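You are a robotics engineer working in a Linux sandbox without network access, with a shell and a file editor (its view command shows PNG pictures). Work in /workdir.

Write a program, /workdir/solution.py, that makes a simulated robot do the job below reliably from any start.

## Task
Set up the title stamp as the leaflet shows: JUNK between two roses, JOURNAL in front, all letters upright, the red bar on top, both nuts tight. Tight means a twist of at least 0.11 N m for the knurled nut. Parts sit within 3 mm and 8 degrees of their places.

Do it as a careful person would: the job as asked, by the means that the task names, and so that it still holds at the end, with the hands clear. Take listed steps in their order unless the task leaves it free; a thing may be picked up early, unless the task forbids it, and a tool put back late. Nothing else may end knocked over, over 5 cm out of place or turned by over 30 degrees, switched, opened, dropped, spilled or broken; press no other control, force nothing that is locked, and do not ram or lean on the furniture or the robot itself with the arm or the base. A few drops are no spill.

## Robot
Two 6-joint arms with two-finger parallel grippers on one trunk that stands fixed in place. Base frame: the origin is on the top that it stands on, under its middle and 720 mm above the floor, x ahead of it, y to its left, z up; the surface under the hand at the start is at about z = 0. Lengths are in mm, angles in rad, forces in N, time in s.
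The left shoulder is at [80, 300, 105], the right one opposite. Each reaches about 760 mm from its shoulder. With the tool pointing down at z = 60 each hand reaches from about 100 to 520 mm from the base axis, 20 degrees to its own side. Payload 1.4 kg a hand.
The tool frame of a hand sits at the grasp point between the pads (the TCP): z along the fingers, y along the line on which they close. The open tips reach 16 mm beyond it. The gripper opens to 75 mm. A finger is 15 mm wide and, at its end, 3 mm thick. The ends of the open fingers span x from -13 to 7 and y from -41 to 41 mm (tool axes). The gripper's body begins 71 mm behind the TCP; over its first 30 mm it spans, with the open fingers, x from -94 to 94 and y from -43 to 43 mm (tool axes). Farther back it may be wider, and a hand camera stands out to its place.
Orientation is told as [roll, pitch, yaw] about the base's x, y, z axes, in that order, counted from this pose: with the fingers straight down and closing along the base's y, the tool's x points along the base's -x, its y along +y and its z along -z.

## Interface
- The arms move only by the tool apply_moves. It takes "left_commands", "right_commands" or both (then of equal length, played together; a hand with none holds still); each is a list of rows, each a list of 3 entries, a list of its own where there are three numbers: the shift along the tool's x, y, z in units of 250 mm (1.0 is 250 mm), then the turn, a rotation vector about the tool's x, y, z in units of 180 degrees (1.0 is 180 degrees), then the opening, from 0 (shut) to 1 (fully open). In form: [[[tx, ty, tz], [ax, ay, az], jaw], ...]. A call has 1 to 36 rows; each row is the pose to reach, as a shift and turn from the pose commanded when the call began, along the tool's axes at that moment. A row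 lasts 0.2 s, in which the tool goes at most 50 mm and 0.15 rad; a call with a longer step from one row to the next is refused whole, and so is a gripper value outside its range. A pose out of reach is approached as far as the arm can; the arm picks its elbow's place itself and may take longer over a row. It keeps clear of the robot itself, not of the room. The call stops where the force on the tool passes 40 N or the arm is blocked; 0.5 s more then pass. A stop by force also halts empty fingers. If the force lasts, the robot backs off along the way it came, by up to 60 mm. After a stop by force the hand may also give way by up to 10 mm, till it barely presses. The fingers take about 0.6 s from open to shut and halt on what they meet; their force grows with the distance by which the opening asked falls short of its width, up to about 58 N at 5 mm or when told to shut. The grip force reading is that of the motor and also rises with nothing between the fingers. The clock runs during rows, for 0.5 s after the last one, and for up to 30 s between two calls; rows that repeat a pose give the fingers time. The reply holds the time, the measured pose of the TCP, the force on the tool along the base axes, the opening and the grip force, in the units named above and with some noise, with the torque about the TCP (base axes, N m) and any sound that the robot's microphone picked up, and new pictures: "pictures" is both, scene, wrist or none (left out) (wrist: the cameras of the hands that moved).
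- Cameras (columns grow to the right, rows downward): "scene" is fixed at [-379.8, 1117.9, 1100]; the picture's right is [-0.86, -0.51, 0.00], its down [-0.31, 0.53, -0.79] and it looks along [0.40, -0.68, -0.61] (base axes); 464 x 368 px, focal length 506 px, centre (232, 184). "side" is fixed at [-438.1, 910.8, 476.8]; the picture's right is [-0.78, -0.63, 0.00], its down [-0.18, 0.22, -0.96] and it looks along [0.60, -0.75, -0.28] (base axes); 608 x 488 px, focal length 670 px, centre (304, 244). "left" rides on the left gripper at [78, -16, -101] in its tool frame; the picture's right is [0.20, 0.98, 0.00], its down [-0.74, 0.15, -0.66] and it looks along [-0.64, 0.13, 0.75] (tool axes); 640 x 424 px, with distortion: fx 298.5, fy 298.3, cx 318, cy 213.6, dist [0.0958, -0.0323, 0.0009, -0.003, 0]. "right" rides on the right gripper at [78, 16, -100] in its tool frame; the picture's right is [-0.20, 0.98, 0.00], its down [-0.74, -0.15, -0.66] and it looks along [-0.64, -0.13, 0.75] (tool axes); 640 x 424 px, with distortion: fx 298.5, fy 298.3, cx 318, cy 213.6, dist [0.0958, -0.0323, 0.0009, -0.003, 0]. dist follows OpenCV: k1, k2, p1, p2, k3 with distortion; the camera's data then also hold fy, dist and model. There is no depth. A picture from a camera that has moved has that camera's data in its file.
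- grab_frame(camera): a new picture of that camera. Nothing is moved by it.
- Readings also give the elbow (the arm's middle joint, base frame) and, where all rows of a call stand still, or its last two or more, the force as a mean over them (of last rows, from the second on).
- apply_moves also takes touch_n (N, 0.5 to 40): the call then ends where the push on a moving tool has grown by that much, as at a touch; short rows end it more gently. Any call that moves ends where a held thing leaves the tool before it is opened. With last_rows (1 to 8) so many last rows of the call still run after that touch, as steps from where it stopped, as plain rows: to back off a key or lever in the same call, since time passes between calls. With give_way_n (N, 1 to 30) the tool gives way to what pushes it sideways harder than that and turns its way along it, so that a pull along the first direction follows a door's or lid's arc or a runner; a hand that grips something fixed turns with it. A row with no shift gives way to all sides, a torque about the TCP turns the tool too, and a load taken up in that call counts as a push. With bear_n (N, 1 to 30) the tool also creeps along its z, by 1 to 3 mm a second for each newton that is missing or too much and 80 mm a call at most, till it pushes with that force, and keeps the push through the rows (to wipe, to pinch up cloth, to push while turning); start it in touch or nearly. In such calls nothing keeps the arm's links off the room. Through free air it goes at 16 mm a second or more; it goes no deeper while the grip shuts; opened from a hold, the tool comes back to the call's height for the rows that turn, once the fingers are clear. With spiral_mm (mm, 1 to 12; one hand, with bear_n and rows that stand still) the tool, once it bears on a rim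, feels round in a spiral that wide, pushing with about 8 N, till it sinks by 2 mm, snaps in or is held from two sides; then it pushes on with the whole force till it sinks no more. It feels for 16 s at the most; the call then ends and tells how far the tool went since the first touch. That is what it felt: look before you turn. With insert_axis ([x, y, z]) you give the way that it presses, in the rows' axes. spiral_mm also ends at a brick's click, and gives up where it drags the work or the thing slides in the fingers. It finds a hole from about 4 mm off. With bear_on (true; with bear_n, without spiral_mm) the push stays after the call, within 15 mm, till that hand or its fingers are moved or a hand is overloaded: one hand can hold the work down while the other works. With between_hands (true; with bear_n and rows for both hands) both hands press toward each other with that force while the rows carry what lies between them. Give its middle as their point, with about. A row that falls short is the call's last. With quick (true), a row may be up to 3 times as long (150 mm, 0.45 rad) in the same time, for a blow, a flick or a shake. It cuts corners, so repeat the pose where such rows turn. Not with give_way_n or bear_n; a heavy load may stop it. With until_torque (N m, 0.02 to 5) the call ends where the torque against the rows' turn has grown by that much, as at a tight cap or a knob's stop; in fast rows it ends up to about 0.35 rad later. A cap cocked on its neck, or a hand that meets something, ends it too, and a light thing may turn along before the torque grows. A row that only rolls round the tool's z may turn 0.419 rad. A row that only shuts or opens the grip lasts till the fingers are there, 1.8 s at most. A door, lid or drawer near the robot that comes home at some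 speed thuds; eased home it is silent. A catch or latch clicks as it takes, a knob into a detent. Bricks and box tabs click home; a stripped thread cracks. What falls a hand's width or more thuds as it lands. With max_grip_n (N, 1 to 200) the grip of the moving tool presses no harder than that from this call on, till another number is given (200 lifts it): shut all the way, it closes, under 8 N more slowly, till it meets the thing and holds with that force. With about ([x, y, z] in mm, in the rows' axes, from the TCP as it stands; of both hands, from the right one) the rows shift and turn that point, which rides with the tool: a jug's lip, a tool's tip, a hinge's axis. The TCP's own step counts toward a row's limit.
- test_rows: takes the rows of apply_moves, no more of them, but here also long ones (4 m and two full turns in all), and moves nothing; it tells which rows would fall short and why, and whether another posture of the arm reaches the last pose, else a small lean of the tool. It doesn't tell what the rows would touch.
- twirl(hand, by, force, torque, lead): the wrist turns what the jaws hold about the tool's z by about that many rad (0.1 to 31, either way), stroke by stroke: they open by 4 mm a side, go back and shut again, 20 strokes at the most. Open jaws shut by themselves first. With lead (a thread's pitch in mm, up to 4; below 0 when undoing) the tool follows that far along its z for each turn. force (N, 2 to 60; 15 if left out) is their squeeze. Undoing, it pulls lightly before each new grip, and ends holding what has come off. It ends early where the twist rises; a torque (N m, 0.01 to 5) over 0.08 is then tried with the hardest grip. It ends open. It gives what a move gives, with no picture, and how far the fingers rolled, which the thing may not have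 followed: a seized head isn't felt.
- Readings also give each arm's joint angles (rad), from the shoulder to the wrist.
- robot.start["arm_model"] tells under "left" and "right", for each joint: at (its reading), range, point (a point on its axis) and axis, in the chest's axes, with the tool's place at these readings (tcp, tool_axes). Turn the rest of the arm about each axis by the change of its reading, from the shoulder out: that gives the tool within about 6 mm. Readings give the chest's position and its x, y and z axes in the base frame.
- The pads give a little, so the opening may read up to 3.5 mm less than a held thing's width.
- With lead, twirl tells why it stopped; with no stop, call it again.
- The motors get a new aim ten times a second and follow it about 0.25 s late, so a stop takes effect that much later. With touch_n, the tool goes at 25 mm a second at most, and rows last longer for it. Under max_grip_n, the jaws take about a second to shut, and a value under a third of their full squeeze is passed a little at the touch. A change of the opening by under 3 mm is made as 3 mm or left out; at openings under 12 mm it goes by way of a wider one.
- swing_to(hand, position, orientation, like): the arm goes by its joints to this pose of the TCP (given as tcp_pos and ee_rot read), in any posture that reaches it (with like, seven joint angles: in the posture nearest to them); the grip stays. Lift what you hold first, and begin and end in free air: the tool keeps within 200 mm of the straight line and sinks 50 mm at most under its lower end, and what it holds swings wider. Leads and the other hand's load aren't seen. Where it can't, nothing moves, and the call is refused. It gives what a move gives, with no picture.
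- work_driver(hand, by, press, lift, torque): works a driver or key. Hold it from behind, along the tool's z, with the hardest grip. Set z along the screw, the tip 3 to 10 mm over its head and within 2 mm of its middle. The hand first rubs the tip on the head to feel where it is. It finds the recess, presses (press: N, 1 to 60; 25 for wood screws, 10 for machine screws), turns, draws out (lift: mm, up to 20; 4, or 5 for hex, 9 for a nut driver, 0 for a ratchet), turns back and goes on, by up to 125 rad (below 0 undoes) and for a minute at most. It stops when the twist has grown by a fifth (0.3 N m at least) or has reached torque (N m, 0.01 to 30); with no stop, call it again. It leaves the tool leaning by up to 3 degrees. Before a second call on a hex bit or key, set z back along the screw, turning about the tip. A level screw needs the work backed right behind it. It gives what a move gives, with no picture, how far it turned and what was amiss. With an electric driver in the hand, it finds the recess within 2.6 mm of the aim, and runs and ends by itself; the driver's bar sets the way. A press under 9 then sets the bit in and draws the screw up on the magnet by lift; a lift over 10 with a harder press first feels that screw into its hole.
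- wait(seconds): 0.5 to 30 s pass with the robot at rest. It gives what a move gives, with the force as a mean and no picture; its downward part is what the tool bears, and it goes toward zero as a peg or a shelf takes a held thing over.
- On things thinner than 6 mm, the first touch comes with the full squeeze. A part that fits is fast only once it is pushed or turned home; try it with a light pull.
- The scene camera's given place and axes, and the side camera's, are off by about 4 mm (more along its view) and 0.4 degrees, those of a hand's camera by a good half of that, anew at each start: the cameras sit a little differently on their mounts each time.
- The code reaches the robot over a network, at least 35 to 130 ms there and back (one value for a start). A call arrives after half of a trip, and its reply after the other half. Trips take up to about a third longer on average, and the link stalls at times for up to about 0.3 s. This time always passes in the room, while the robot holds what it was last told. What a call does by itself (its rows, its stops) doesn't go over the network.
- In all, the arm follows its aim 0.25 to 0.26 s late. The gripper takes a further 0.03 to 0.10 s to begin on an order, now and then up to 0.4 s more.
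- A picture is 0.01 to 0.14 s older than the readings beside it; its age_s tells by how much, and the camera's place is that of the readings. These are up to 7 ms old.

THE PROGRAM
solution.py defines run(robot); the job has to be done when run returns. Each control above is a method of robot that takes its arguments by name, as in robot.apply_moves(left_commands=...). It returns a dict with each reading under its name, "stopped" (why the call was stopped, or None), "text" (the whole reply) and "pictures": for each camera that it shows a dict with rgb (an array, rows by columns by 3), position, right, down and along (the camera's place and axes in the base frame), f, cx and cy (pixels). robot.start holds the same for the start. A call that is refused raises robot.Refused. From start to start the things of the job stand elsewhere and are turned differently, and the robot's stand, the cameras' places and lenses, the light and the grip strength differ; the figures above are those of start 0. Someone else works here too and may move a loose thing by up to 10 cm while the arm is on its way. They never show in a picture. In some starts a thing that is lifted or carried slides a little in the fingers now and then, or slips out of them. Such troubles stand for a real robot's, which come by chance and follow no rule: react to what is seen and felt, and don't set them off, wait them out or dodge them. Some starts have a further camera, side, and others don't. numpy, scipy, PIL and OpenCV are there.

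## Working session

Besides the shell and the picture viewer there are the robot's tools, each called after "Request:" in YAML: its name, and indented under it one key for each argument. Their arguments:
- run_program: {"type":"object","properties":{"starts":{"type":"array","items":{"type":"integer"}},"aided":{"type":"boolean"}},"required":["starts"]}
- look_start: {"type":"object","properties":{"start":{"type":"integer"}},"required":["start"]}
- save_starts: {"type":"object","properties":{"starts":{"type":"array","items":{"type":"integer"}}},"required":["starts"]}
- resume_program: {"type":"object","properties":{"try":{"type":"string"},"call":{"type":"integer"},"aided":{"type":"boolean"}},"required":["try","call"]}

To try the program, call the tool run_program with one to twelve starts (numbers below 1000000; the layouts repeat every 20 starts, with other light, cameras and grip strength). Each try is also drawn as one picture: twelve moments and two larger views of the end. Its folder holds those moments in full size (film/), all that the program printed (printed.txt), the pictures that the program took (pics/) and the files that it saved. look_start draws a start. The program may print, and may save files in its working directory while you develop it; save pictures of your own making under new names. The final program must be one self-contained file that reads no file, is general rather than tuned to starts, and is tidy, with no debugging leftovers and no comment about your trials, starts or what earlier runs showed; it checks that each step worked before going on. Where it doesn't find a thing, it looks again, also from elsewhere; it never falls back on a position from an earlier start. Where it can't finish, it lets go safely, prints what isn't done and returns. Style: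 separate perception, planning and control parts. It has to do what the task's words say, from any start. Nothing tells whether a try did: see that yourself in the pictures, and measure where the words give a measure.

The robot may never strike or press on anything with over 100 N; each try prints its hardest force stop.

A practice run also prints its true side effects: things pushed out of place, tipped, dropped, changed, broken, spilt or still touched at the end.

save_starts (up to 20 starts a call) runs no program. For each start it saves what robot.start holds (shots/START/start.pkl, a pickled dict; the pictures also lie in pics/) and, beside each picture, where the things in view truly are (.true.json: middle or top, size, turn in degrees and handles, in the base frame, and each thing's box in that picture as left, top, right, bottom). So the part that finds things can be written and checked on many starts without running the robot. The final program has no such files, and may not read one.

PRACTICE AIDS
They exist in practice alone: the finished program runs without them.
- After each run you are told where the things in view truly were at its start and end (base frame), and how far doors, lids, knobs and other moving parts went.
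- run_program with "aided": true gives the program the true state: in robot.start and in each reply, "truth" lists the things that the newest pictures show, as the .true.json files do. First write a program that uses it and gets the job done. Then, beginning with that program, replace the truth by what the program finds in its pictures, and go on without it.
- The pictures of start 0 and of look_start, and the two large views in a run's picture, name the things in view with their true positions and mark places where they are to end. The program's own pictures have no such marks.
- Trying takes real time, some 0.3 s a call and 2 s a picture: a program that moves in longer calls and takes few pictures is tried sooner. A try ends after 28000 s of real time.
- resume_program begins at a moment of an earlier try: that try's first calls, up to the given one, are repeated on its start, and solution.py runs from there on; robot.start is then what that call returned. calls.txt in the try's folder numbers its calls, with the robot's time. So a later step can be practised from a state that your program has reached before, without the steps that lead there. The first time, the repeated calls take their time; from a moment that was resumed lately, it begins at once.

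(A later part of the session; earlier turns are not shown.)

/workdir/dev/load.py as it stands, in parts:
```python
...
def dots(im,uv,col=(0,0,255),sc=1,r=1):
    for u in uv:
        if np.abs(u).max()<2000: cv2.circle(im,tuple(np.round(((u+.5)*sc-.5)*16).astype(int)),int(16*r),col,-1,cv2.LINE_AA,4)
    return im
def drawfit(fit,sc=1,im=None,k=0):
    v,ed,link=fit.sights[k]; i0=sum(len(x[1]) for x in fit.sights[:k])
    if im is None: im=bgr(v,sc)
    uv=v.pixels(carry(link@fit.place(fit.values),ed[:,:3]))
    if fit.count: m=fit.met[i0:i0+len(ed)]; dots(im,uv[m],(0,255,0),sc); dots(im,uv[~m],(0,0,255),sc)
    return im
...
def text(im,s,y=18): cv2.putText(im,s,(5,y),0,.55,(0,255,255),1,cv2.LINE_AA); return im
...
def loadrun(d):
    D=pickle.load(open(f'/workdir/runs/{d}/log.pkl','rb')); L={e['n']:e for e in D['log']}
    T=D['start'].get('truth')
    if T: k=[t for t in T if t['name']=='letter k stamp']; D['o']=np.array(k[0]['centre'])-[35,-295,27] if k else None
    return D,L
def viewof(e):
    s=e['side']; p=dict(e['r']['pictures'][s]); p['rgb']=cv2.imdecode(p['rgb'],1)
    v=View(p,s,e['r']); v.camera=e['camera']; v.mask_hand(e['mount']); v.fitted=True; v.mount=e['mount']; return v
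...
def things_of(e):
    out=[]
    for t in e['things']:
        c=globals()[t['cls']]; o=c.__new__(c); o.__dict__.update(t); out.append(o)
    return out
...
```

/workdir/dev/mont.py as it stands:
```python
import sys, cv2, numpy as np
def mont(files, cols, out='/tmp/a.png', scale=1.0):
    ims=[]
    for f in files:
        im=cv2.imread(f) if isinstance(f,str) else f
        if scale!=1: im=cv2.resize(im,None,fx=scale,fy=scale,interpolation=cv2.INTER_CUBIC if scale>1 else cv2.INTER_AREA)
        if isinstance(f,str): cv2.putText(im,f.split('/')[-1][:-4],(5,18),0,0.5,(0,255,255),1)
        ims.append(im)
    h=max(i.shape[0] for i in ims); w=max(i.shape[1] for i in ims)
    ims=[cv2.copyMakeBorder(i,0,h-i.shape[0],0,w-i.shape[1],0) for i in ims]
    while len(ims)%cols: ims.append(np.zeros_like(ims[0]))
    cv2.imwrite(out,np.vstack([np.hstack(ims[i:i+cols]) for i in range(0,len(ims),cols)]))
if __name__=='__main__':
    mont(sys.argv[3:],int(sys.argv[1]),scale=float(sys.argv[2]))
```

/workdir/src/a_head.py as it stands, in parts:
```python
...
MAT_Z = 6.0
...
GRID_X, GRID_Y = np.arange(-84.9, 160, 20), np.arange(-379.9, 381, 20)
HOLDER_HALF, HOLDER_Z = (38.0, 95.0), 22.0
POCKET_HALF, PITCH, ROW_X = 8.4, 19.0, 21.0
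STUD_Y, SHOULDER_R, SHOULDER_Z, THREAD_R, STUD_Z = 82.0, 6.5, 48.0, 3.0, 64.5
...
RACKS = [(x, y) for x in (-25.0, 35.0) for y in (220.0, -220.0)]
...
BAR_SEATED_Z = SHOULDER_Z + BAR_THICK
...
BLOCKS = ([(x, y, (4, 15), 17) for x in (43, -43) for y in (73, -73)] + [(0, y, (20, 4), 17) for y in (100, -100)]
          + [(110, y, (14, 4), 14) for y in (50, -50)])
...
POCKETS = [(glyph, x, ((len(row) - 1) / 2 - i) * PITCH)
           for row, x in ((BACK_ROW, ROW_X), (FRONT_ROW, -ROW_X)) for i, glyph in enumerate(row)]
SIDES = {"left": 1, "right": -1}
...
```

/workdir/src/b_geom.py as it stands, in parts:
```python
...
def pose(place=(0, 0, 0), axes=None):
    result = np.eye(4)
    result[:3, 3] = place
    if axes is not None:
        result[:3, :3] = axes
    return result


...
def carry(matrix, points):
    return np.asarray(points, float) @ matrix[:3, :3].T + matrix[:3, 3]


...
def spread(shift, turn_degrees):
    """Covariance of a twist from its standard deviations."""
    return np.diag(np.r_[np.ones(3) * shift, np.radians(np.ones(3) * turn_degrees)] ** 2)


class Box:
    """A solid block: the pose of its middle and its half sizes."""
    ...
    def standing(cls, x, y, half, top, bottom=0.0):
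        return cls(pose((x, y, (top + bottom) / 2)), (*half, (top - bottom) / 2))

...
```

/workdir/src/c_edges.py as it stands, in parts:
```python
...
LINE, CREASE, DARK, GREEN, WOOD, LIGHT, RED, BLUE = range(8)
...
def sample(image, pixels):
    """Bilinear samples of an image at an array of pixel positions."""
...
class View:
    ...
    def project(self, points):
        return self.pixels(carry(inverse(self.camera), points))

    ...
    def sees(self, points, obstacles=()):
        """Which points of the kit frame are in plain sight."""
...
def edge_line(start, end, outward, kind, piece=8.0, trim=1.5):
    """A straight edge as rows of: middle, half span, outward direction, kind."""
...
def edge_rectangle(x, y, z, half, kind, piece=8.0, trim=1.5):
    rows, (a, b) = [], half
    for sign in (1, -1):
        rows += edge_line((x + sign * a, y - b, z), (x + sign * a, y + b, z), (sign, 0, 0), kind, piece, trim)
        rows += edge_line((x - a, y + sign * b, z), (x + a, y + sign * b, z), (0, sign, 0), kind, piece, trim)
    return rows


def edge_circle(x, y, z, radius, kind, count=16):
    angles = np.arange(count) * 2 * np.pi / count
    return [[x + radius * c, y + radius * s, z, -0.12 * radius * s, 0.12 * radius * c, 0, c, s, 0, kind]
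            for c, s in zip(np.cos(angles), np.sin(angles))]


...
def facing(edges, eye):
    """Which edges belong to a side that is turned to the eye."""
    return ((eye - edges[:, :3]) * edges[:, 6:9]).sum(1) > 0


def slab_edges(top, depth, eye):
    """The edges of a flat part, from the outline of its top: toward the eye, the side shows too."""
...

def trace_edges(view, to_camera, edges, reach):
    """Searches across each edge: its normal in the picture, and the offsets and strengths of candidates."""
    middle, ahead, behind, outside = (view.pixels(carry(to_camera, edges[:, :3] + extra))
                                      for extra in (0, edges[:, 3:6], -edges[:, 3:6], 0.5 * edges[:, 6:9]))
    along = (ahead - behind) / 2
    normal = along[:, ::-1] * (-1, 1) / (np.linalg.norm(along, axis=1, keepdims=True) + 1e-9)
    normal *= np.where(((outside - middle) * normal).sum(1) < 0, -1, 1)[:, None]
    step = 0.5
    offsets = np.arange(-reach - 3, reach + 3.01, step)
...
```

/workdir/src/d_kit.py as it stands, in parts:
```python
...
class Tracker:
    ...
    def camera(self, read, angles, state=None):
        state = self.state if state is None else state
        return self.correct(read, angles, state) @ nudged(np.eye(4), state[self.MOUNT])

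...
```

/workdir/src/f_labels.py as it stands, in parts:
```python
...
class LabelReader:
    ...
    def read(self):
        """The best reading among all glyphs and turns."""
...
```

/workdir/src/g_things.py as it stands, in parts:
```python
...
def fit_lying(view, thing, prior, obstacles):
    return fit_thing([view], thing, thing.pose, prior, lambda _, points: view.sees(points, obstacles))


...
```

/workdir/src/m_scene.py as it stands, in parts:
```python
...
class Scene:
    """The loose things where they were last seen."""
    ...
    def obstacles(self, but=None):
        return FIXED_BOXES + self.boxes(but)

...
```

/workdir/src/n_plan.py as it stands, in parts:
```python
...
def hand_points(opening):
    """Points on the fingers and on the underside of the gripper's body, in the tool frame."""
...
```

View /tmp/a.png

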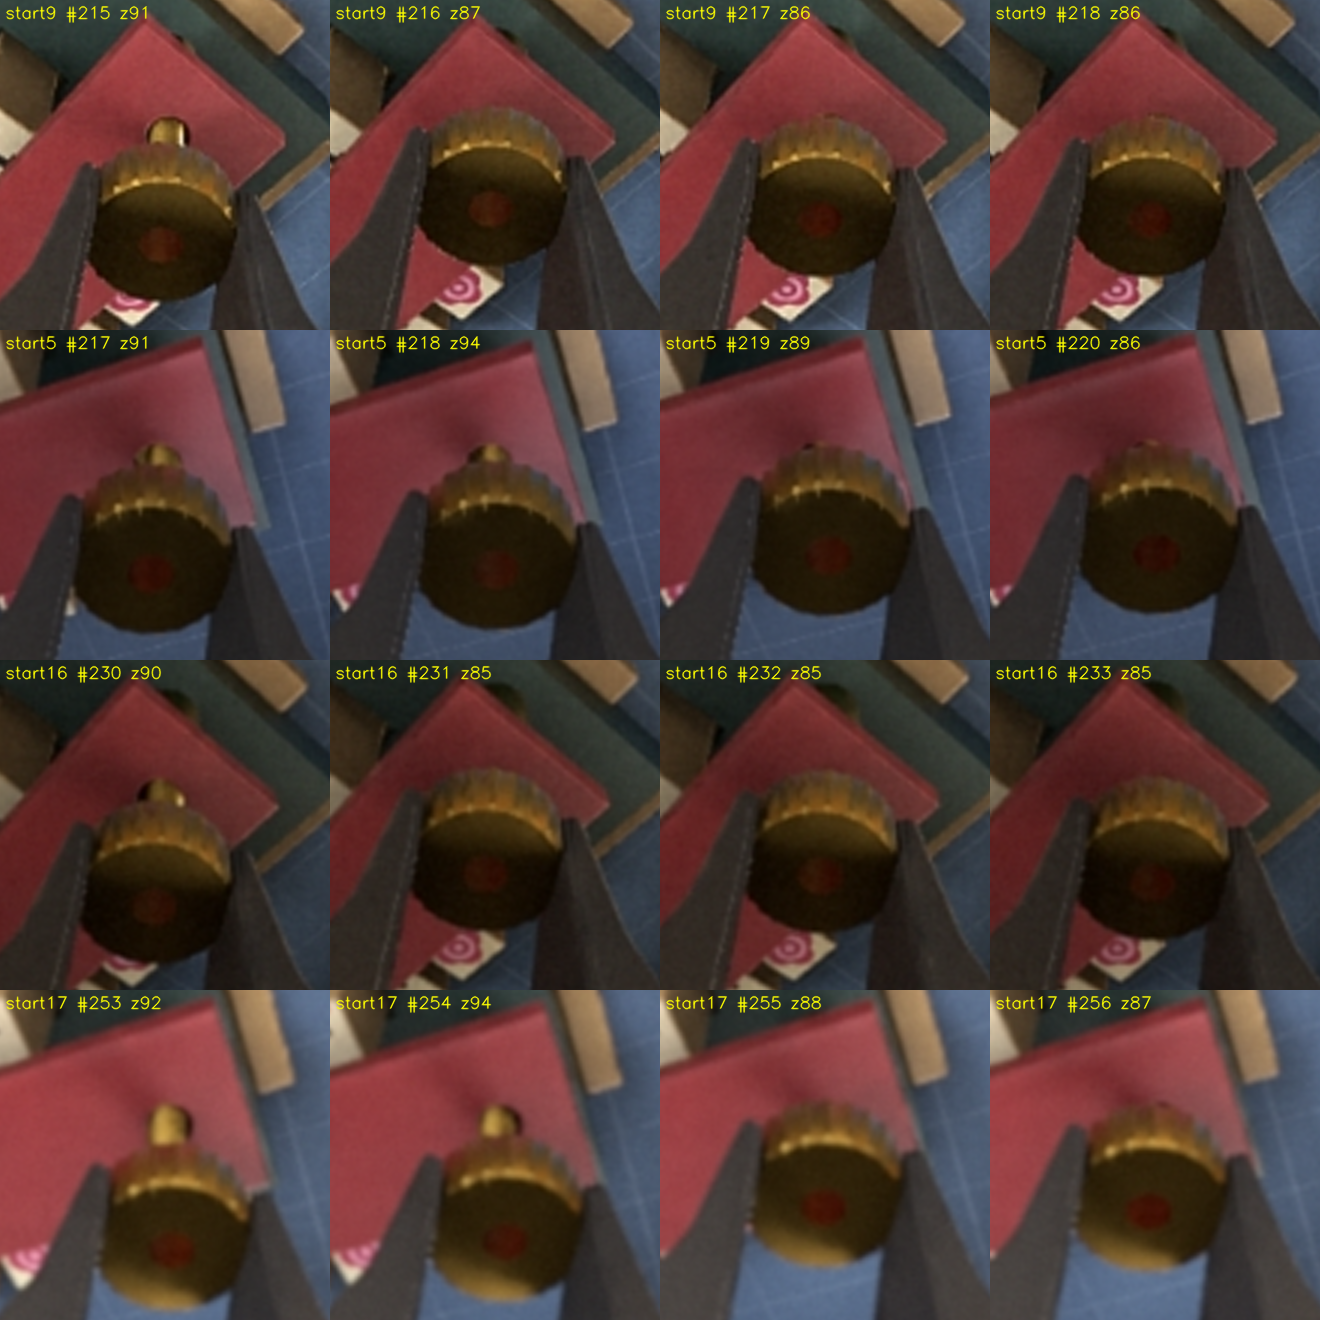

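```bash
cd /workdir; python3 - <<'E'
exec(open('/workdir/dev/load.py').read())
ims=[]
for s in (0,12,7,15):
    f=glob.glob(f'/workdir/shots/{s}/pics/*scene.png')
    im=cv2.imread(f[0]); ims.append(cv2.resize(im,None,fx=1.5,fy=1.5,interpolation=cv2.INTER_CUBIC))
mont(ims,2)
D,L=loadrun('014_start12')
print([(t['name'],(np.array(t['centre'])-D['o']).tolist(),t.get('size')) for t in D['start']['truth'] if 'stamp' not in t['name'] or 'holder' in t['name']])
E
cat /tmp/a9.py | head -40
```

```text
[('pressure bar', [110.0, 0.0, 31.0], [190.0, 34.0, 34.0]), ('knurled nut', [105.0, 156.0, 12.0], [24.0, 24.0, 11.0]), ('knurled nut', [105.0, -156.0, 12.0], [24.0, 24.0, 11.0])]
exec(open('/workdir/dev/load.py').read())
cases=[]
for s in (0,1,2,3,4,6,18,19):
    D,L=loadrun(f'016_start{s}'); E=[e for e in L.values() if 'drop' in e]; groups={}
    for e in E: groups.setdefault((e['drop'][0],tuple(e['drop'][1])),[]).append(e)
    for (name,p),G in groups.items():
        key={'rose stamp':'rose'}.get(name,'letter '+name[-1].lower() if name.startswith('stamp') else name)
        T=[t for e in G for t in e['r']['truth'] if key in t['name']]
        old=[np.array(t['centre']) for t in D['start']['truth'] if key in t['name']]
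        known=[t.boxes()[0].middle[:3,3] for t in things_of(G[0]) if str(t)==name]
        T=[t for t in T if all(np.linalg.norm(t['centre']-D['o']-k)>6 for k in known)]
        if not T: print('none',s,name); continue
        t=min(T[::-1],key=lambda t:np.linalg.norm((t['centre']-D['o'])[:2]-p))
        if np.linalg.norm((t['centre']-D['o'])[:2]-p)>150: print('far',s,name); continue
        cases.append(dict(s=s,name=name,p=np.array(p),E=G,c=t['centre']-D['o'],tilt=t['tilt'],yaw=t['yaw']))
pickle.dump(cases,open('/tmp/drops.pkl','wb'))
ims=[]
for i,c in enumerate(cases):
    if 'stamp' in c['name']:
        v=viewof(c['E'][0]); u=np.clip(v.project(c['c']),-100,(700,500)).astype(int); im=cv2.copyMakeBorder(bgr(v),200,200,200,200,0)[u[1]+200-42:u[1]+200+42,u[0]+200-42:u[0]+200+42]
        ims.append(text(cv2.resize(im,(150,150),interpolation=cv2.INTER_CUBIC),f"{i} {c['name'][-1]} {c['tilt']} {np.linalg.norm(c['c'][:2]-c['p']):.0f}"))
    else: print(i,c['name'],c['c'],c['tilt'],end='; ')
mont(ims,10)
```

View /tmp/a.png

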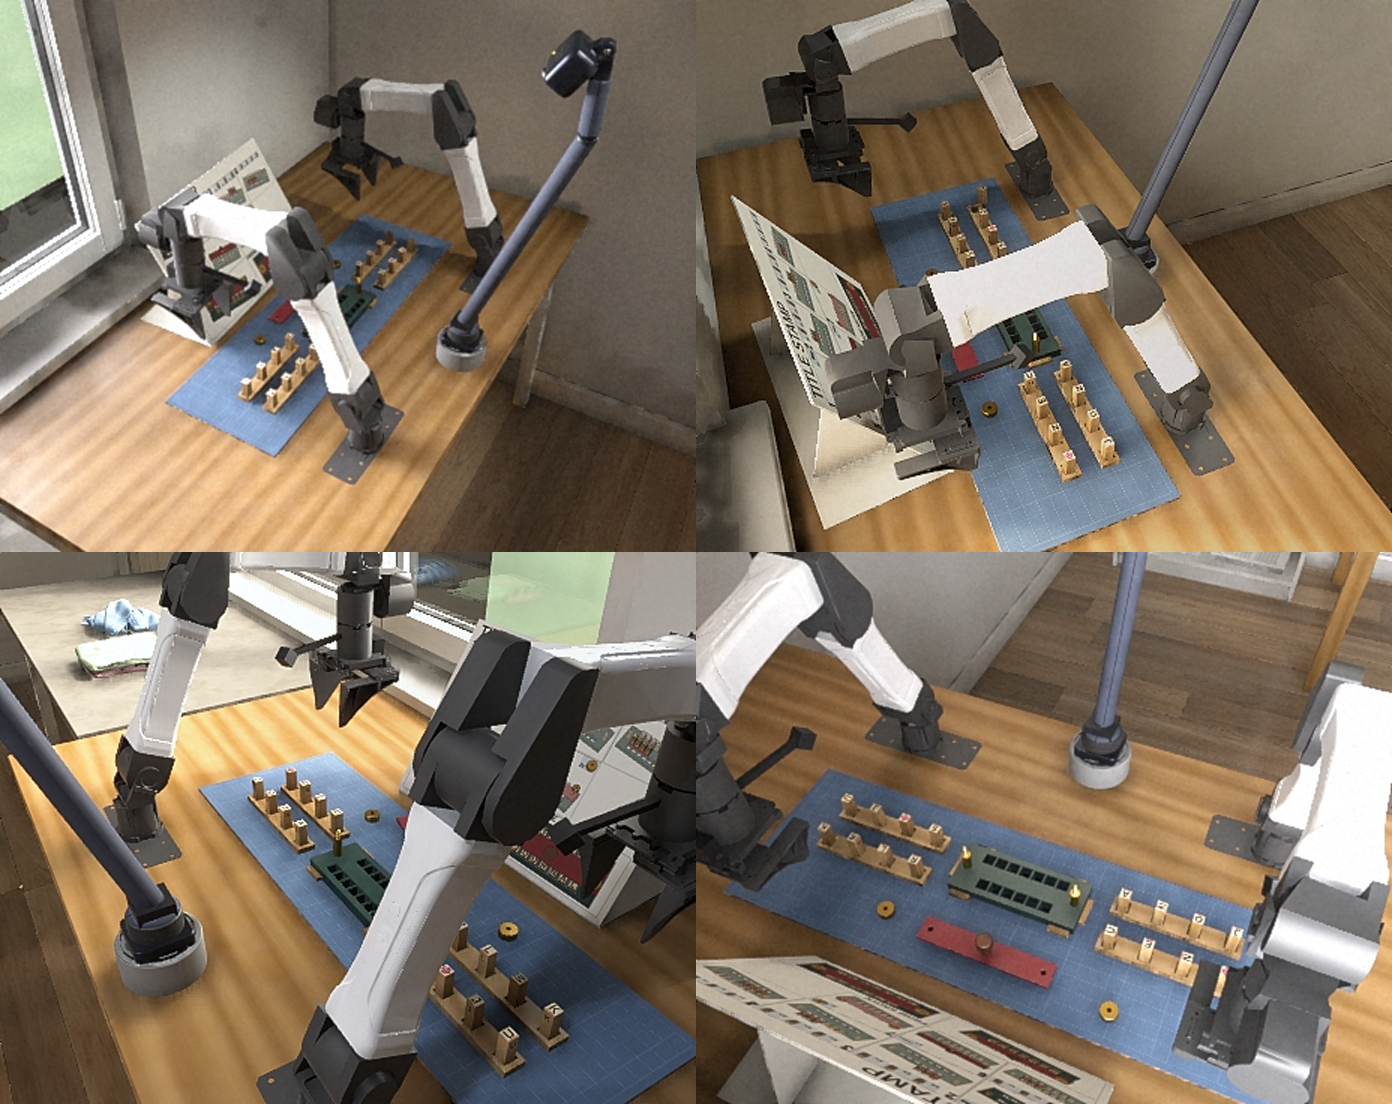

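```bash
cd /workdir; cat exp/self.py; grep -l self.pkl /tmp/*.py; cat /tmp/a5.py | head -40
```

```text
def run(robot):
    import pickle
    rng = np.random.default_rng(1)
    scene = Scene(); out = []
    for side in SIDES:
        arm = Arm(robot, side, scene); g = SIDES[side]; K = arm.kinematics
        other = [s for s in SIDES if s != side][0]
        arm.move(tool_pose(300, g * 250, 130))
        cur = arm.command
        for i in range(450 if g > 0 else 100):
            yaw = rng.uniform(-2.2, 2.2); z = rng.uniform(15, 170)
            lean = rng.choice([0, 0, 0.15, 0.3, 0.6, -0.15, -0.3]); side_lean = rng.choice([0, 0, 0, 0.3, -0.3])
            y = g * rng.uniform(-60, 440)
            poses = []
            for x in np.arange(290, 80, -6.0):
                p = tool_pose(x, y, z, yaw, lean) @ turned((side_lean, 0, 0))
                a = K.solve(p)
                if a is None or K.margin(a) < 0.02:
                    if poses: break
                    continue
                poses.append(p)
            if len(poses) < 6: continue
            rows = []
            for p in poses[:36]:
                rel = inverse(cur) @ p
                rows.append([(rel[:3, 3] / 250).tolist(), (turn_of(rel) / np.pi).tolist(), 0.4])
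            try:
                r = robot.robot.test_rows(**{side + '_commands': rows})
                out.append((side, poses[:36], r['text']))
            except robot.Refused as e:
                out.append((side, poses[:36], 'REFUSED ' + str(e)))
        arm.move(tool_pose(215, g * 320, 140))
    pickle.dump((robot.start['arm_model'], out), open('self.pkl', 'wb'))
    print(len(out)); print(r.keys())
/tmp/a2.py
/tmp/a3.py
exec(open('/workdir/dev/load.py').read())
D,L=loadrun('014_start9')
for n in list(range(196,222,2))+[228,240,250]:
    e=L[n]; T=[t['centre']-D['o'] for t in e['r'].get('truth') or [] if 'stamp' in t['name']]; T=np.array([t for t in T if abs(t[1])<70])
    b=[t['centre']-D['o'] for t in e['r'].get('truth') or [] if 'bar' in t['name']]
    print(n,e['holder'][:2,3],round(np.degrees(yaw_of(e['holder'])),2),len(T),(T[:,0]-21*np.sign(T[:,0])).mean().round(2) if len(T) else '',b)
print(L[228]['r']['text'][-400:])
ims=[]
for n in (215,217):
    e=L[n]; v=viewof(e); sc=Scene(); sc.things=things_of(e); sc.holder.pose=L[n-1]['holder']
    fit=fit_lying(v,sc.holder,spread((0.4,0.4,0.001),(0.001,0.001,0.2)),sc.obstacles())
    ims.append(drawfit(fit,2)[:700,200:1200])
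mont(ims,2,scale=0.8)
```

```bash
cd /workdir; cat /tmp/a3.py; cat > /tmp/c2.py <<'E'
exec(open('/workdir/dev/load.py').read())
import json
ims=[]
for s in (0,12,15,3,8,18):
    st=pickle.load(open(f'/workdir/shots/{s}/start.pkl','rb'))
    T=[t for f in glob.glob(f'/workdir/shots/{s}/pics/*.true.json') for t in (lambda j: j if isinstance(j,list) else j.get('things',j))(json.load(open(f)))]
    k=[t for t in T if t['name']=='letter k stamp']
    if not k: continue
    o=np.array(k[0]['centre'])-[35,-295,27]
    p=st['pictures']['scene']; im=cv2.resize(p['rgb'][...,::-1],None,fx=1.4,fy=1.4,interpolation=cv2.INTER_CUBIC)
    def pr(P):
        d=np.array(P)+o-p['position']; z=d@p['along']; return np.stack([d@p['right']/z*p['f']+p['cx'],d@p['down']/z*p['f']+p['cy']],-1)
    for x,c in ((165,(0,255,0)),(200,(0,0,255)),(250,(255,0,0))):
        dots(im,pr([(x,y,0) for y in np.arange(-200,201,50)]),c,1.4,2)
    for y in (150,-150): dots(im,pr([(200+0.4*z,y,z) for z in np.arange(0,301,50)]),(255,0,255),1.4,2)
    ims.append(text(im,f'{s} {o}'))
mont(ims,3,scale=0.8)
E
python3 /tmp/c2.py
```

```text
exec(open('/workdir/dev/load.py').read())
from scipy.optimize import least_squares
data=pickle.load(open('/tmp/self.pkl','rb'))
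bad=np.array([d[4] for d in data]); T=np.array([d[1] for d in data]); P=np.array([d[3] for d in data]); A=np.array([d[2] for d in data])
g=np.array([SIDES[d[0]] for d in data]); tcp=T[:,:3,3]
trunk=(np.abs(tcp[:,1])<140)
def seg(W,a,b):
    ab=(b-a)[:,None]; t=np.clip(((W-a[:,None])*ab).sum(2)/(ab*ab).sum(2),0,1); return np.linalg.norm(W-a[:,None]-t[...,None]*ab,axis=2)
def slack(x,T,P,g):
    S=x[:12].reshape(3,4); C=np.repeat(S[None,:,:3],len(T),0); C[:,:,1]*=g[:,None]
    W=np.einsum('nij,nkj->nki',T[:,:3,:3],C)+T[:,None,:3,3]
    rad=(P[:,1]-P[:,0]); rad[:,2]=0; rad/=np.linalg.norm(rad,axis=1,keepdims=True); ax=np.cross([0,0,1],rad)
    top=P[:,1]+rad*x[12]+[0,0,x[13]]; bot=top*[1,1,0]
    d1=seg(W,bot,top)-S[:,3]
    d2=seg(W,P[:,1],P[:,2])-S[:,3]+x[14]
    return np.minimum(d1,d2).min(1),np.argmin(np.c_[d1,d2],1)
m=~trunk
x0=np.array([80,-16,-100,75, -44,0,-100,100, -20,0,-40,85, 0,0,20.])
def res(x):
    s,_=slack(x,T[m],P[m],g[m]); return np.r_[np.where(bad[m],np.maximum(s+1,0),np.minimum(s-1,0)),0.02*(x-x0)]
best=None
for k in range(12):
    r=least_squares(res,x0+np.random.default_rng(k).normal(0,15,15)*(k>0),loss='soft_l1',f_scale=3)
    if best is None or r.cost<best.cost: best=r
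x=best.x; print(np.round(x),best.cost); s,w=slack(x,T,P,g)
print('bad',np.percentile(s[m&bad],[0,10,50,90,97,100]),'good',np.percentile(s[m&~bad],[0,1,2,5]),np.bincount(w[m&bad]))
for dd,n in (('014_start12',37),('014_start12',38),('014_start12',44),('014_start14',104),('014_start14',105),('014_start14',113)):
    D,L=loadrun(dd); e=L[n]; sd=e['side']; r=e['r']; K=Kinematics(D['start'],sd)
    a=np.array(r[sd+'_joint angles'])[K.joints]; p,_,pts=K.chain(a); print(dd,n,slack(x,p[None],pts[None],np.array([SIDES[sd]])))
S=x[:12].reshape(3,4); C=np.repeat(S[None,:,:3],len(T),0); C[:,:,1]*=g[:,None]
W=np.einsum('nij,nkj->nki',T[:,:3,:3],C)+T[:,None,:3,3]
for i in np.where(trunk&bad)[0][::2]: print(np.round(W[i]).astype(int).tolist(),np.round(P[i,2:5]).astype(int).tolist())
```

View /tmp/a.png

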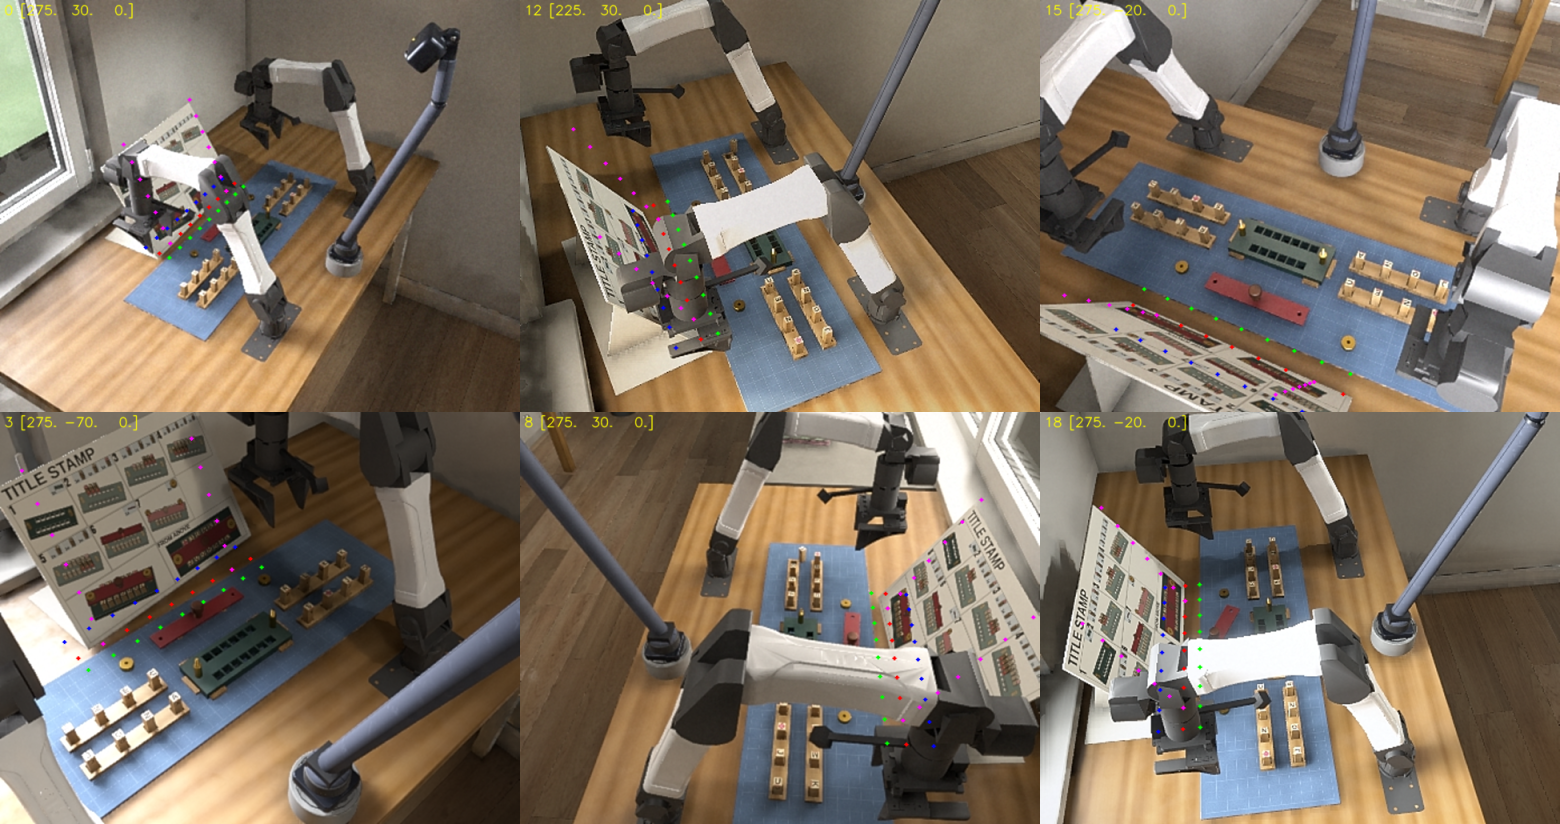

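```bash
cd /workdir; python3 /tmp/a3.py 2>&1 | head -9
```

```text
[  82.  -20. -117.   17.  -30.   -3.  -59.   64.   10.   43.  -17.    9.   54.   -3.  -44.] 1578.7845838937317
bad [-16.6   -9.3   -1.7    8.43  14.06  38.44] good [-11.48  -4.54  -2.19   1.48] [ 1 79  4 56 25 17]
014_start12 37 (array([3.24]), array([3]))
014_start12 38 (array([2.33]), array([3]))
014_start12 44 (array([1.45]), array([3]))
014_start14 104 (array([3.23]), array([3]))
014_start14 105 (array([0.22]), array([3]))
014_start14 113 (array([9.28]), array([3]))
[[115, 85, 203], [139, 174, 115], [75, 148, 86]] [[-35, 384, 324], [152, 219, 287], [186, 189, 216]]
```

```bash
cd /workdir; cat > /tmp/c3.py <<'E'
exec(open('/workdir/dev/load.py').read())
m,out=pickle.load(open('/workdir/runs/015_start12/self.pkl','rb'))
seen=set()
import re
for s,p,t in out:
    k=re.sub(r'[-\d.]+','#',t)[:90]
    if k not in seen and len(seen)<7: seen.add(k); print(len(p),repr(t[:520]))
data=pickle.load(open('/tmp/self.pkl','rb'))
H=hand_points(30); r=[]
for d in data:
    if d[4]:
        P=carry(d[1],H); r.append((np.linalg.norm(P[:,:2]-(80,300*SIDES[d[0]]),axis=1).min(),np.linalg.norm(P[:,:2],axis=1).min(),*d[1][:3,3]))
r=np.array(r); k=r[:,0]<r[:,1]
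print(np.percentile(r[k,0],[50,90,97,100]),np.percentile(r[~k,1],[0,50,90,100]),k.sum(),(~k).sum())
print(r[k][np.argsort(-r[k,0])[:6]])
E
python3 /tmp/c3.py
```

```text
22 'every row is in reach'
35 "left hand would fall short: row 30, 31, 32, 33, 34, 35 (row 30: the arm would meet the robot's body; short by 8.0 mm and 0.0 rad; no clear posture reaches the last pose from here)"
35 "left hand would fall short: row 24, 25, 26, 27, 28, 29, 30, 31, 32, 33, 34, 35 (row 24: the arm would meet the robot's body; short by 7.0 mm and 0.0 rad; no clear posture reaches the last pose from here; it does with the tool turned by [-0.227, -0.454, -0.157] rad about the base axes)"
20 "left hand would fall short: row 20 (row 20: the arm would meet the robot's body; short by 4.0 mm and 0.0 rad; no clear posture reaches the last pose from here; it does with the tool turned by [-0.175, 0.175, 0.105] rad about the base axes)"
35 "left hand would fall short: row 25, 26, 27, 28, 29, 30, 31, 32, 33, 34, 35 (row 25: the arm would meet the robot's body; short by 9.0 mm and 0.0 rad; no clear posture reaches the last pose from here)"
26 "left hand would fall short: row 20, 21, 22, 23, 24, 25, 26 (row 20: the arm would meet the robot's body; short by 5.0 mm and 0.0 rad; no clear posture reaches the last pose from here)"
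35 "left hand would fall short: row 11, 12, 13, 14, 15, 16, 17, 18, 19, 20, 21, 22, 23, 24, 25, 26, 27, 28, 29, 30, 31, 32, 33, 34, 35 (row 11: the arm would meet the robot's body; short by 4.0 mm and 0.0 rad; no clear posture reaches the last pose from here; it does with the tool turned by [-0.105, 0.471, -0.209] rad about the base axes)"
[40.73 66.76 80.01 94.12] [ 0.52 12.94 62.24 90.5 ] 182 26
[[  94.12  404.12  116.    412.99   58.21]
 [  92.93  403.08  104.    436.75   57.37]
 [  90.06  390.59  122.    433.55   35.17]
 [  85.41  394.91  116.   -425.38   26.95]
 [  85.02  136.94   98.    166.26   39.93]
 [  81.93  384.85  122.    422.58   57.77]]
```

```bash
cd /workdir; python3 - <<'E'
p='src/c_edges.py'; s=open(p).read()
old=s[s.index('def trace_edges(')-1:s.index('def trace_edges(')]
new='''
def block_edges(middle, half, eye, kind, piece):
    """The edges of a block that show from the eye; those on its outline are of this kind."""
    rows, axes, half = [], np.eye(3), np.array(half)
    for (i, j), signs in itertools.product(((0, 1), (0, 2), (1, 2)), itertools.product((1, -1), repeat=2)):
        normals = axes[[i, j]] * np.array(signs)[:, None]
        centre, along = middle + normals.sum(0) * half, axes[3 - i - j] * half
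        shown = normals @ (eye - centre) > 0
        if shown.any():
            rows += edge_line(centre - along, centre + along, normals.sum(0), CREASE if shown.all() else kind, piece)
    return np.array(rows)


def cylinder_edges(radius, bottom, top, eye, chamfer=0.0, count=24, kind=CREASE):
    """The rims and outlines of an upright cylinder round the origin that show from the eye."""
    parts = []
    for z, sign in ((top, 1), (bottom, -1)):
        rim = np.array(edge_circle(0, 0, z - sign * chamfer / 2, radius - chamfer / 2, CREASE, count))
        parts.append(rim if (eye[2] - z) * sign > 0 else rim[facing(rim, eye)])
    bearing, opening = np.arctan2(eye[1], eye[0]), np.arccos(min(1.0, radius / np.hypot(*eye[:2])))
    for angle in (bearing + opening, bearing - opening):
        x, y = radius * np.cos(angle), radius * np.sin(angle)
        parts.append(edge_line((x, y, bottom), (x, y, top), (x / radius, y / radius, 0), kind, 2.0))
    return np.concatenate(parts)


'''
i=s.index('def trace_edges(')-1
s=s[:i]+new+s[i+1:]
open(p,'w').write(s)
E
cat > /tmp/c4.py <<'E'
# holder estimate with slab edges, chained through a run, against the old one
exec(open('/workdir/dev/load.py').read())
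CLEATS=[Box.standing(*b) for b in BLOCKS]
class H2(Holder):
    @staticmethod
    def edges(eye):
        outline = slab_edges(edge_rectangle(0, 0, HOLDER_Z, HOLDER_HALF, GREEN, 6), HOLDER_Z-MAT_Z, eye)
        pockets = [edge_rectangle(x, y, HOLDER_Z, (POCKET_HALF,) * 2, DARK, 6, 2) for _, x, y in POCKETS]
        return np.concatenate([outline] + pockets)
class Stud:
    def __init__(s,p): s.pose=p
    @staticmethod
    def edges(eye): return cylinder_edges(THREAD_R,BAR_SEATED_Z,STUD_Z,eye,0.6,12)
ims=[]
for run in sys.argv[1:]:
    D,L=loadrun(run); h=H2(); out=[]
    for n,e in L.items():
        if e.get('camera') is None or n<170: continue
        sc=Scene(); sc.things=things_of(e)
        if not any(isinstance(t,Bar) and t.pose[2,3]>50 and not t.held and abs(t.pose[0,3])<5 for t in sc.things): h.pose=e['holder']; continue
        if abs(e['tool'][0,3])>30 or abs(e['tool'][1,3])>120: continue
        v=viewof(e)
        fit=fit_lying(v,h,spread((0.4,0.4,0.001),(0.001,0.001,0.2)),sc.obstacles()+CLEATS)
        if fit.count>=25 and fit.support>0.5: h.pose=fit.pose
        g=np.sign(e['tool'][1,3]); old=carry(e['holder'],(0,82*g,0))[:2]; new=carry(h.pose,(0,82*g,0))[:2]
        nut=[t['centre']-D['o'] for t in e['r'].get('truth') or [] if 'nut' in t['name'] and np.abs(t['centre']-D['o']-(0,82*g,62)).max()<4]
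        out.append((n,g,*old,*new,fit.count,fit.support,*(nut[0][:2] if nut else (np.nan,)*2)))
        if len(ims)<2 and len(out)==3: ims.append(drawfit(fit,2)[:700,200:1200])
    out=np.array(out); print(run)
    for g in (1,-1):
        o=out[out[:,1]==g]
        if len(o): print('  old',o[:,2:4].mean(0),o[:,2:4].std(0),'new',o[:,4:6].mean(0),o[:,4:6].std(0),'cnt',o[:,6:8].mean(0),'nut',np.nanmean(o[:,8:],0))
mont(ims,2,scale=0.8)
E
python3 /tmp/c4.py 014_start9 014_start5 014_start7 014_start11 014_start16 014_start17 2>&1 | grep -v Warn
```

```text
014_start9
  old [-1.98 82.02] [0.27 0.02] new [-0.69 82.01] [0.63 0.12] cnt [52.96  0.71] nut [-0.38 82.87]
  old [  0.21 -81.73] [0.64 0.1 ] new [  0.27 -81.72] [0.57 0.08] cnt [64.88  0.73] nut [  0. -81.]
014_start5
  old [-0.04 82.16] [0.07 0.05] new [ 0.1  82.12] [0.11 0.06] cnt [26.18  0.68] nut [ 0.3 82. ]
  old [  0.1  -82.38] [0.57 0.22] new [  0.15 -82.42] [0.55 0.19] cnt [58.94  0.77] nut [  0.68 -82.32]
014_start7
  old [-0.5  82.14] [0.12 0.05] new [-0.52 82.15] [0.15 0.06] cnt [28.97  0.53] nut [ 0.48 82.  ]
  old [  0.27 -82.21] [0.51 0.35] new [  0.3  -82.26] [0.46 0.32] cnt [70.09  0.79] nut [  0.93 -82.45]
014_start11
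  old [-0.29 82.16] [0.03 0.05] new [-0.3  82.07] [0.05 0.02] cnt [20.33  0.46] nut [ 0.7 82. ]
  old [  0.73 -81.88] [0.53 0.14] new [  0.51 -81.86] [0.4  0.16] cnt [67.53  0.75] nut [  0.71 -81.69]
014_start16
  old [-1.8  81.77] [0.18 0.13] new [-0.45 81.49] [0.22 0.24] cnt [34.75  0.7 ] nut [-0.48 81.07]
  old [ -0.33 -82.58] [0.79 0.14] new [ -0.24 -82.57] [0.61 0.13] cnt [67.69  0.74] nut [ -0.33 -83.  ]
014_start17
  old [-0.28 82.17] [0.05 0.04] new [-0.22 81.88] [0.07 0.2 ] cnt [26.66  0.5 ] nut [-0.74 82.  ]
  old [  0.16 -81.99] [0.39 0.08] new [  0.09 -81.97] [0.43 0.07] cnt [54.08  0.67] nut [ -0.03 -82.  ]
```

View /tmp/a.png

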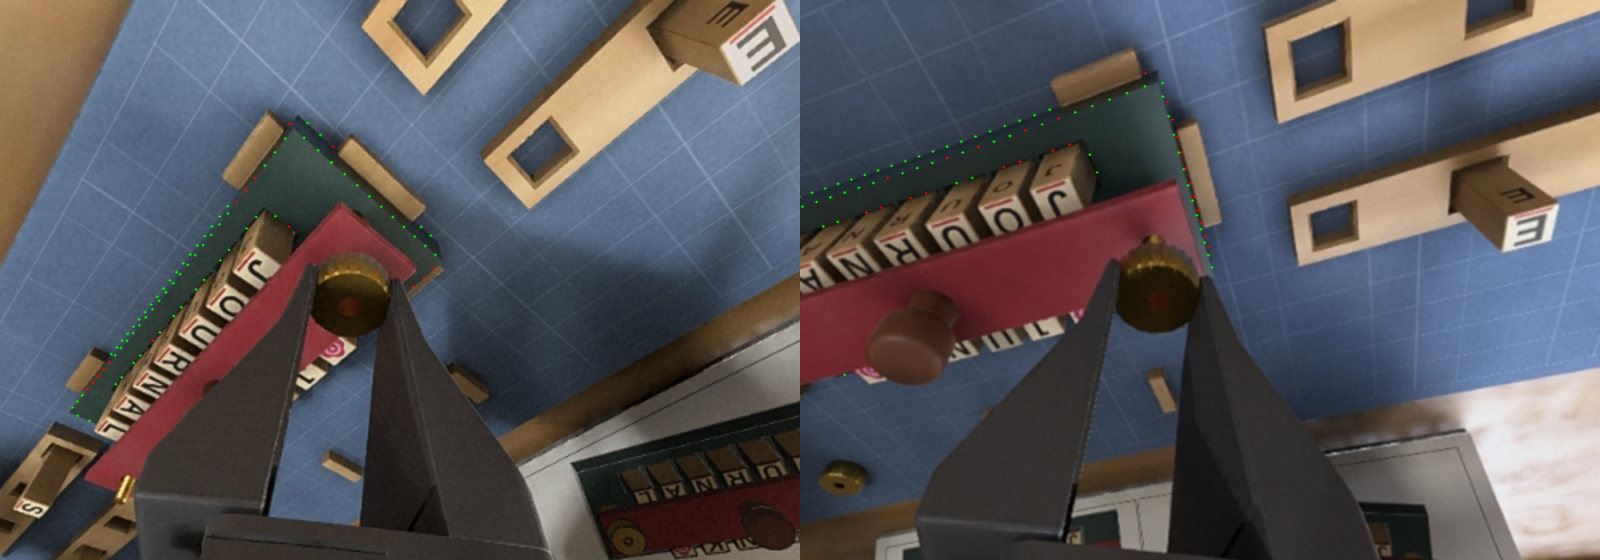

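```bash
cd /workdir; cat > /tmp/c5.py <<'E'
exec(open('/workdir/dev/load.py').read())
for run in ['014_start%d'%s for s in (5,7,8,9,10,11,12,13,14,15,16,17)]+['016_start%d'%s for s in (0,1,2,3,4,6,18,19)]:
    D,L=loadrun(run); R={s:{k:[] for k in ('mat','wood','rubber','brass','bar','holder')} for s in SIDES}
    E=[e for e in L.values() if e.get('camera') is not None and e['n']>3]
    for e in E[:60:2]:
        v=viewof(e); sc=Scene(); sc.things=things_of(e); ob=sc.obstacles(); l=np.log(cv2.GaussianBlur(v.image,(0,0),.7)+0.03); uw=np.dstack([l[...,0]-l[...,1],l[...,1]-l[...,2]])
        def add(k,P,ob=ob):
            P=np.array(P,float).reshape(-1,3)
            if len(P):
                P=P[v.sees(P,ob)&(np.linalg.norm(P-v.camera[:3,3],axis=1)<330)]
                if len(P): R[e['side']][k]+=sample(uw,v.project(P)).tolist()
        add('mat',[(x+10,y+10,6) for x in GRID_X[:-1] for y in GRID_Y[:-1:2]])
        add('wood',[(x,y+s,15) for x,y in RACKS for s in (-50,0,50)])
        add('holder',[(0,y,22) for y in (-50,-25,0,25,50)])
        for t in sc.things:
            if isinstance(t,Bar): add('bar',carry(t.pose,[(x,y,0) for x in (-10,10) for y in (-60,-40,40,60)]),sc.obstacles(t))
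            if isinstance(t,Nut): add('brass',carry(t.pose,[(7,0,0),(-7,0,0),(0,7,0),(0,-7,0)]),[])
            if isinstance(t,Stamp) and t.held and t.pose[2,3]>80:
                P=carry(t.pose,[(7,0,-41),(-7,0,-41),(0,7,-41),(0,-7,-41)]); P=P[np.argmin(np.linalg.norm(P-v.camera[:3,3],axis=1))]
                R[e['side']]['rubber']+=sample(uw,v.project(P[None])).tolist()
    if run[-1] in '03569':
      for s in SIDES: print(run[9:],s[0],*[f"{k} {np.median(x,0)}" for k,x in R[s].items() if x])
E
python3 /tmp/c5.py | sed 's/  */ /g' | cut -c1-150
```

```text
5 l mat [-0.18 -0.24] wood [0.17 0.22] rubber [ 0.12 -0.05] brass [0.21 0.66] bar [ 0.76 -0.03] holder [-0.21 0.03]
5 r mat [-0.17 -0.21] wood [0.23 0.35] rubber [0.32 0.27] brass [0.27 0.72] bar [ 0.83 -0.03] holder [-0.22 0.02]
9 l mat [-0.17 -0.18] wood [0.21 0.34] rubber [ 0.08 -0.04] brass [0.24 0.7 ] bar [0.77 0.03] holder [-0.22 0.06]
9 r mat [-0.21 -0.19] wood [0.2 0.36] rubber [0.19 0.18] brass [0.21 0.72] bar [0.71 0.01] holder [-0.28 0.06]
10 l mat [-0.15 -0.19] wood [0.18 0.24] rubber [ 0.03 -0.03] brass [0.28 0.79] bar [ 0.77 -0. ] holder [-0.19 0.09]
10 r mat [-0.17 -0.17] wood [0.17 0.25] rubber [0.22 0.23] brass [0.24 0.66] bar [ 0.41 -0.02] holder [-0.21 0.06]
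13 l mat [-0.14 -0.15] wood [0.01 0.19] rubber [0.15 0.04] brass [0.01 0.56] bar [0.91 0.02] holder [-0.23 0.1 ]
13 r mat [-0.13 -0.13] wood [0.03 0.25] rubber [0.21 0.2 ] brass [0.13 0.51] bar [0.83 0.02] holder [-0.22 0.09]
15 l mat [-0.18 -0.23] wood [0.14 0.16] rubber [0.24 0.09] brass [0.23 0.64] bar [ 0.72 -0.06] holder [-0.22 0.04]
15 r mat [-0.13 -0.16] wood [0.21 0.3 ] rubber [0.22 0.26] brass [0.02 0.16] bar [ 0.33 -0.01] holder [-0.16 0.08]
16 l mat [-0.14 -0.13] wood [0.1 0.26] rubber [ 0.1 -0.02] brass [0.28 0.81] bar [0.81 0.04] holder [-0.19 0.1 ]
16 r mat [-0.11 -0.13] wood [0.29 0.46] rubber [0.14 0.03] brass [0.03 0.02] bar [0.79 0.07] holder [-0.12 0.13]
0 l mat [-0.19 -0.2 ] wood [0.19 0.33] rubber [0.16 0.27] brass [0.24 0.75] bar [0.71 0.01] holder [-0.22 0.06]
0 r mat [-0.14 -0.12] wood [0.26 0.46] rubber [0.25 0.23] brass [0.29 0.78] bar [0.8 0.06] holder [-0.18 0.12]
3 l mat [-0.24 -0.21] wood [0.03 0.17] rubber [ 0.11 -0.01] brass [0.14 0.6 ] bar [ 0.67 -0.02] holder [-0.31 0.05]
3 r mat [-0.15 -0.14] wood [0.25 0.43] rubber [0.23 0.28] brass [0.29 0.82] bar [0.75 0.02] holder [-0.2 0.07]
6 l mat [-0.21 -0.14] wood [0.11 0.37] brass [0.17 0.8 ] bar [0.86 0.01] holder [-0.36 0.14]
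6 r mat [-0.15 -0.13] wood [0.18 0.36] rubber [-0.15 -0.15] brass [0.01 0.23] bar [0.5 0.07] holder [-0.2 0.12]
19 l mat [-0.19 -0.18] wood [0.17 0.34] rubber [0.02 0.11] brass [0.11 0.67] bar [0.7 0.02] holder [-0.22 0.08]
19 r mat [-0.14 -0.15] wood [0.26 0.42] rubber [0.31 0.39] brass [0.23 0.73] bar [0.71 0.04] holder [-0.21 0.12]
```

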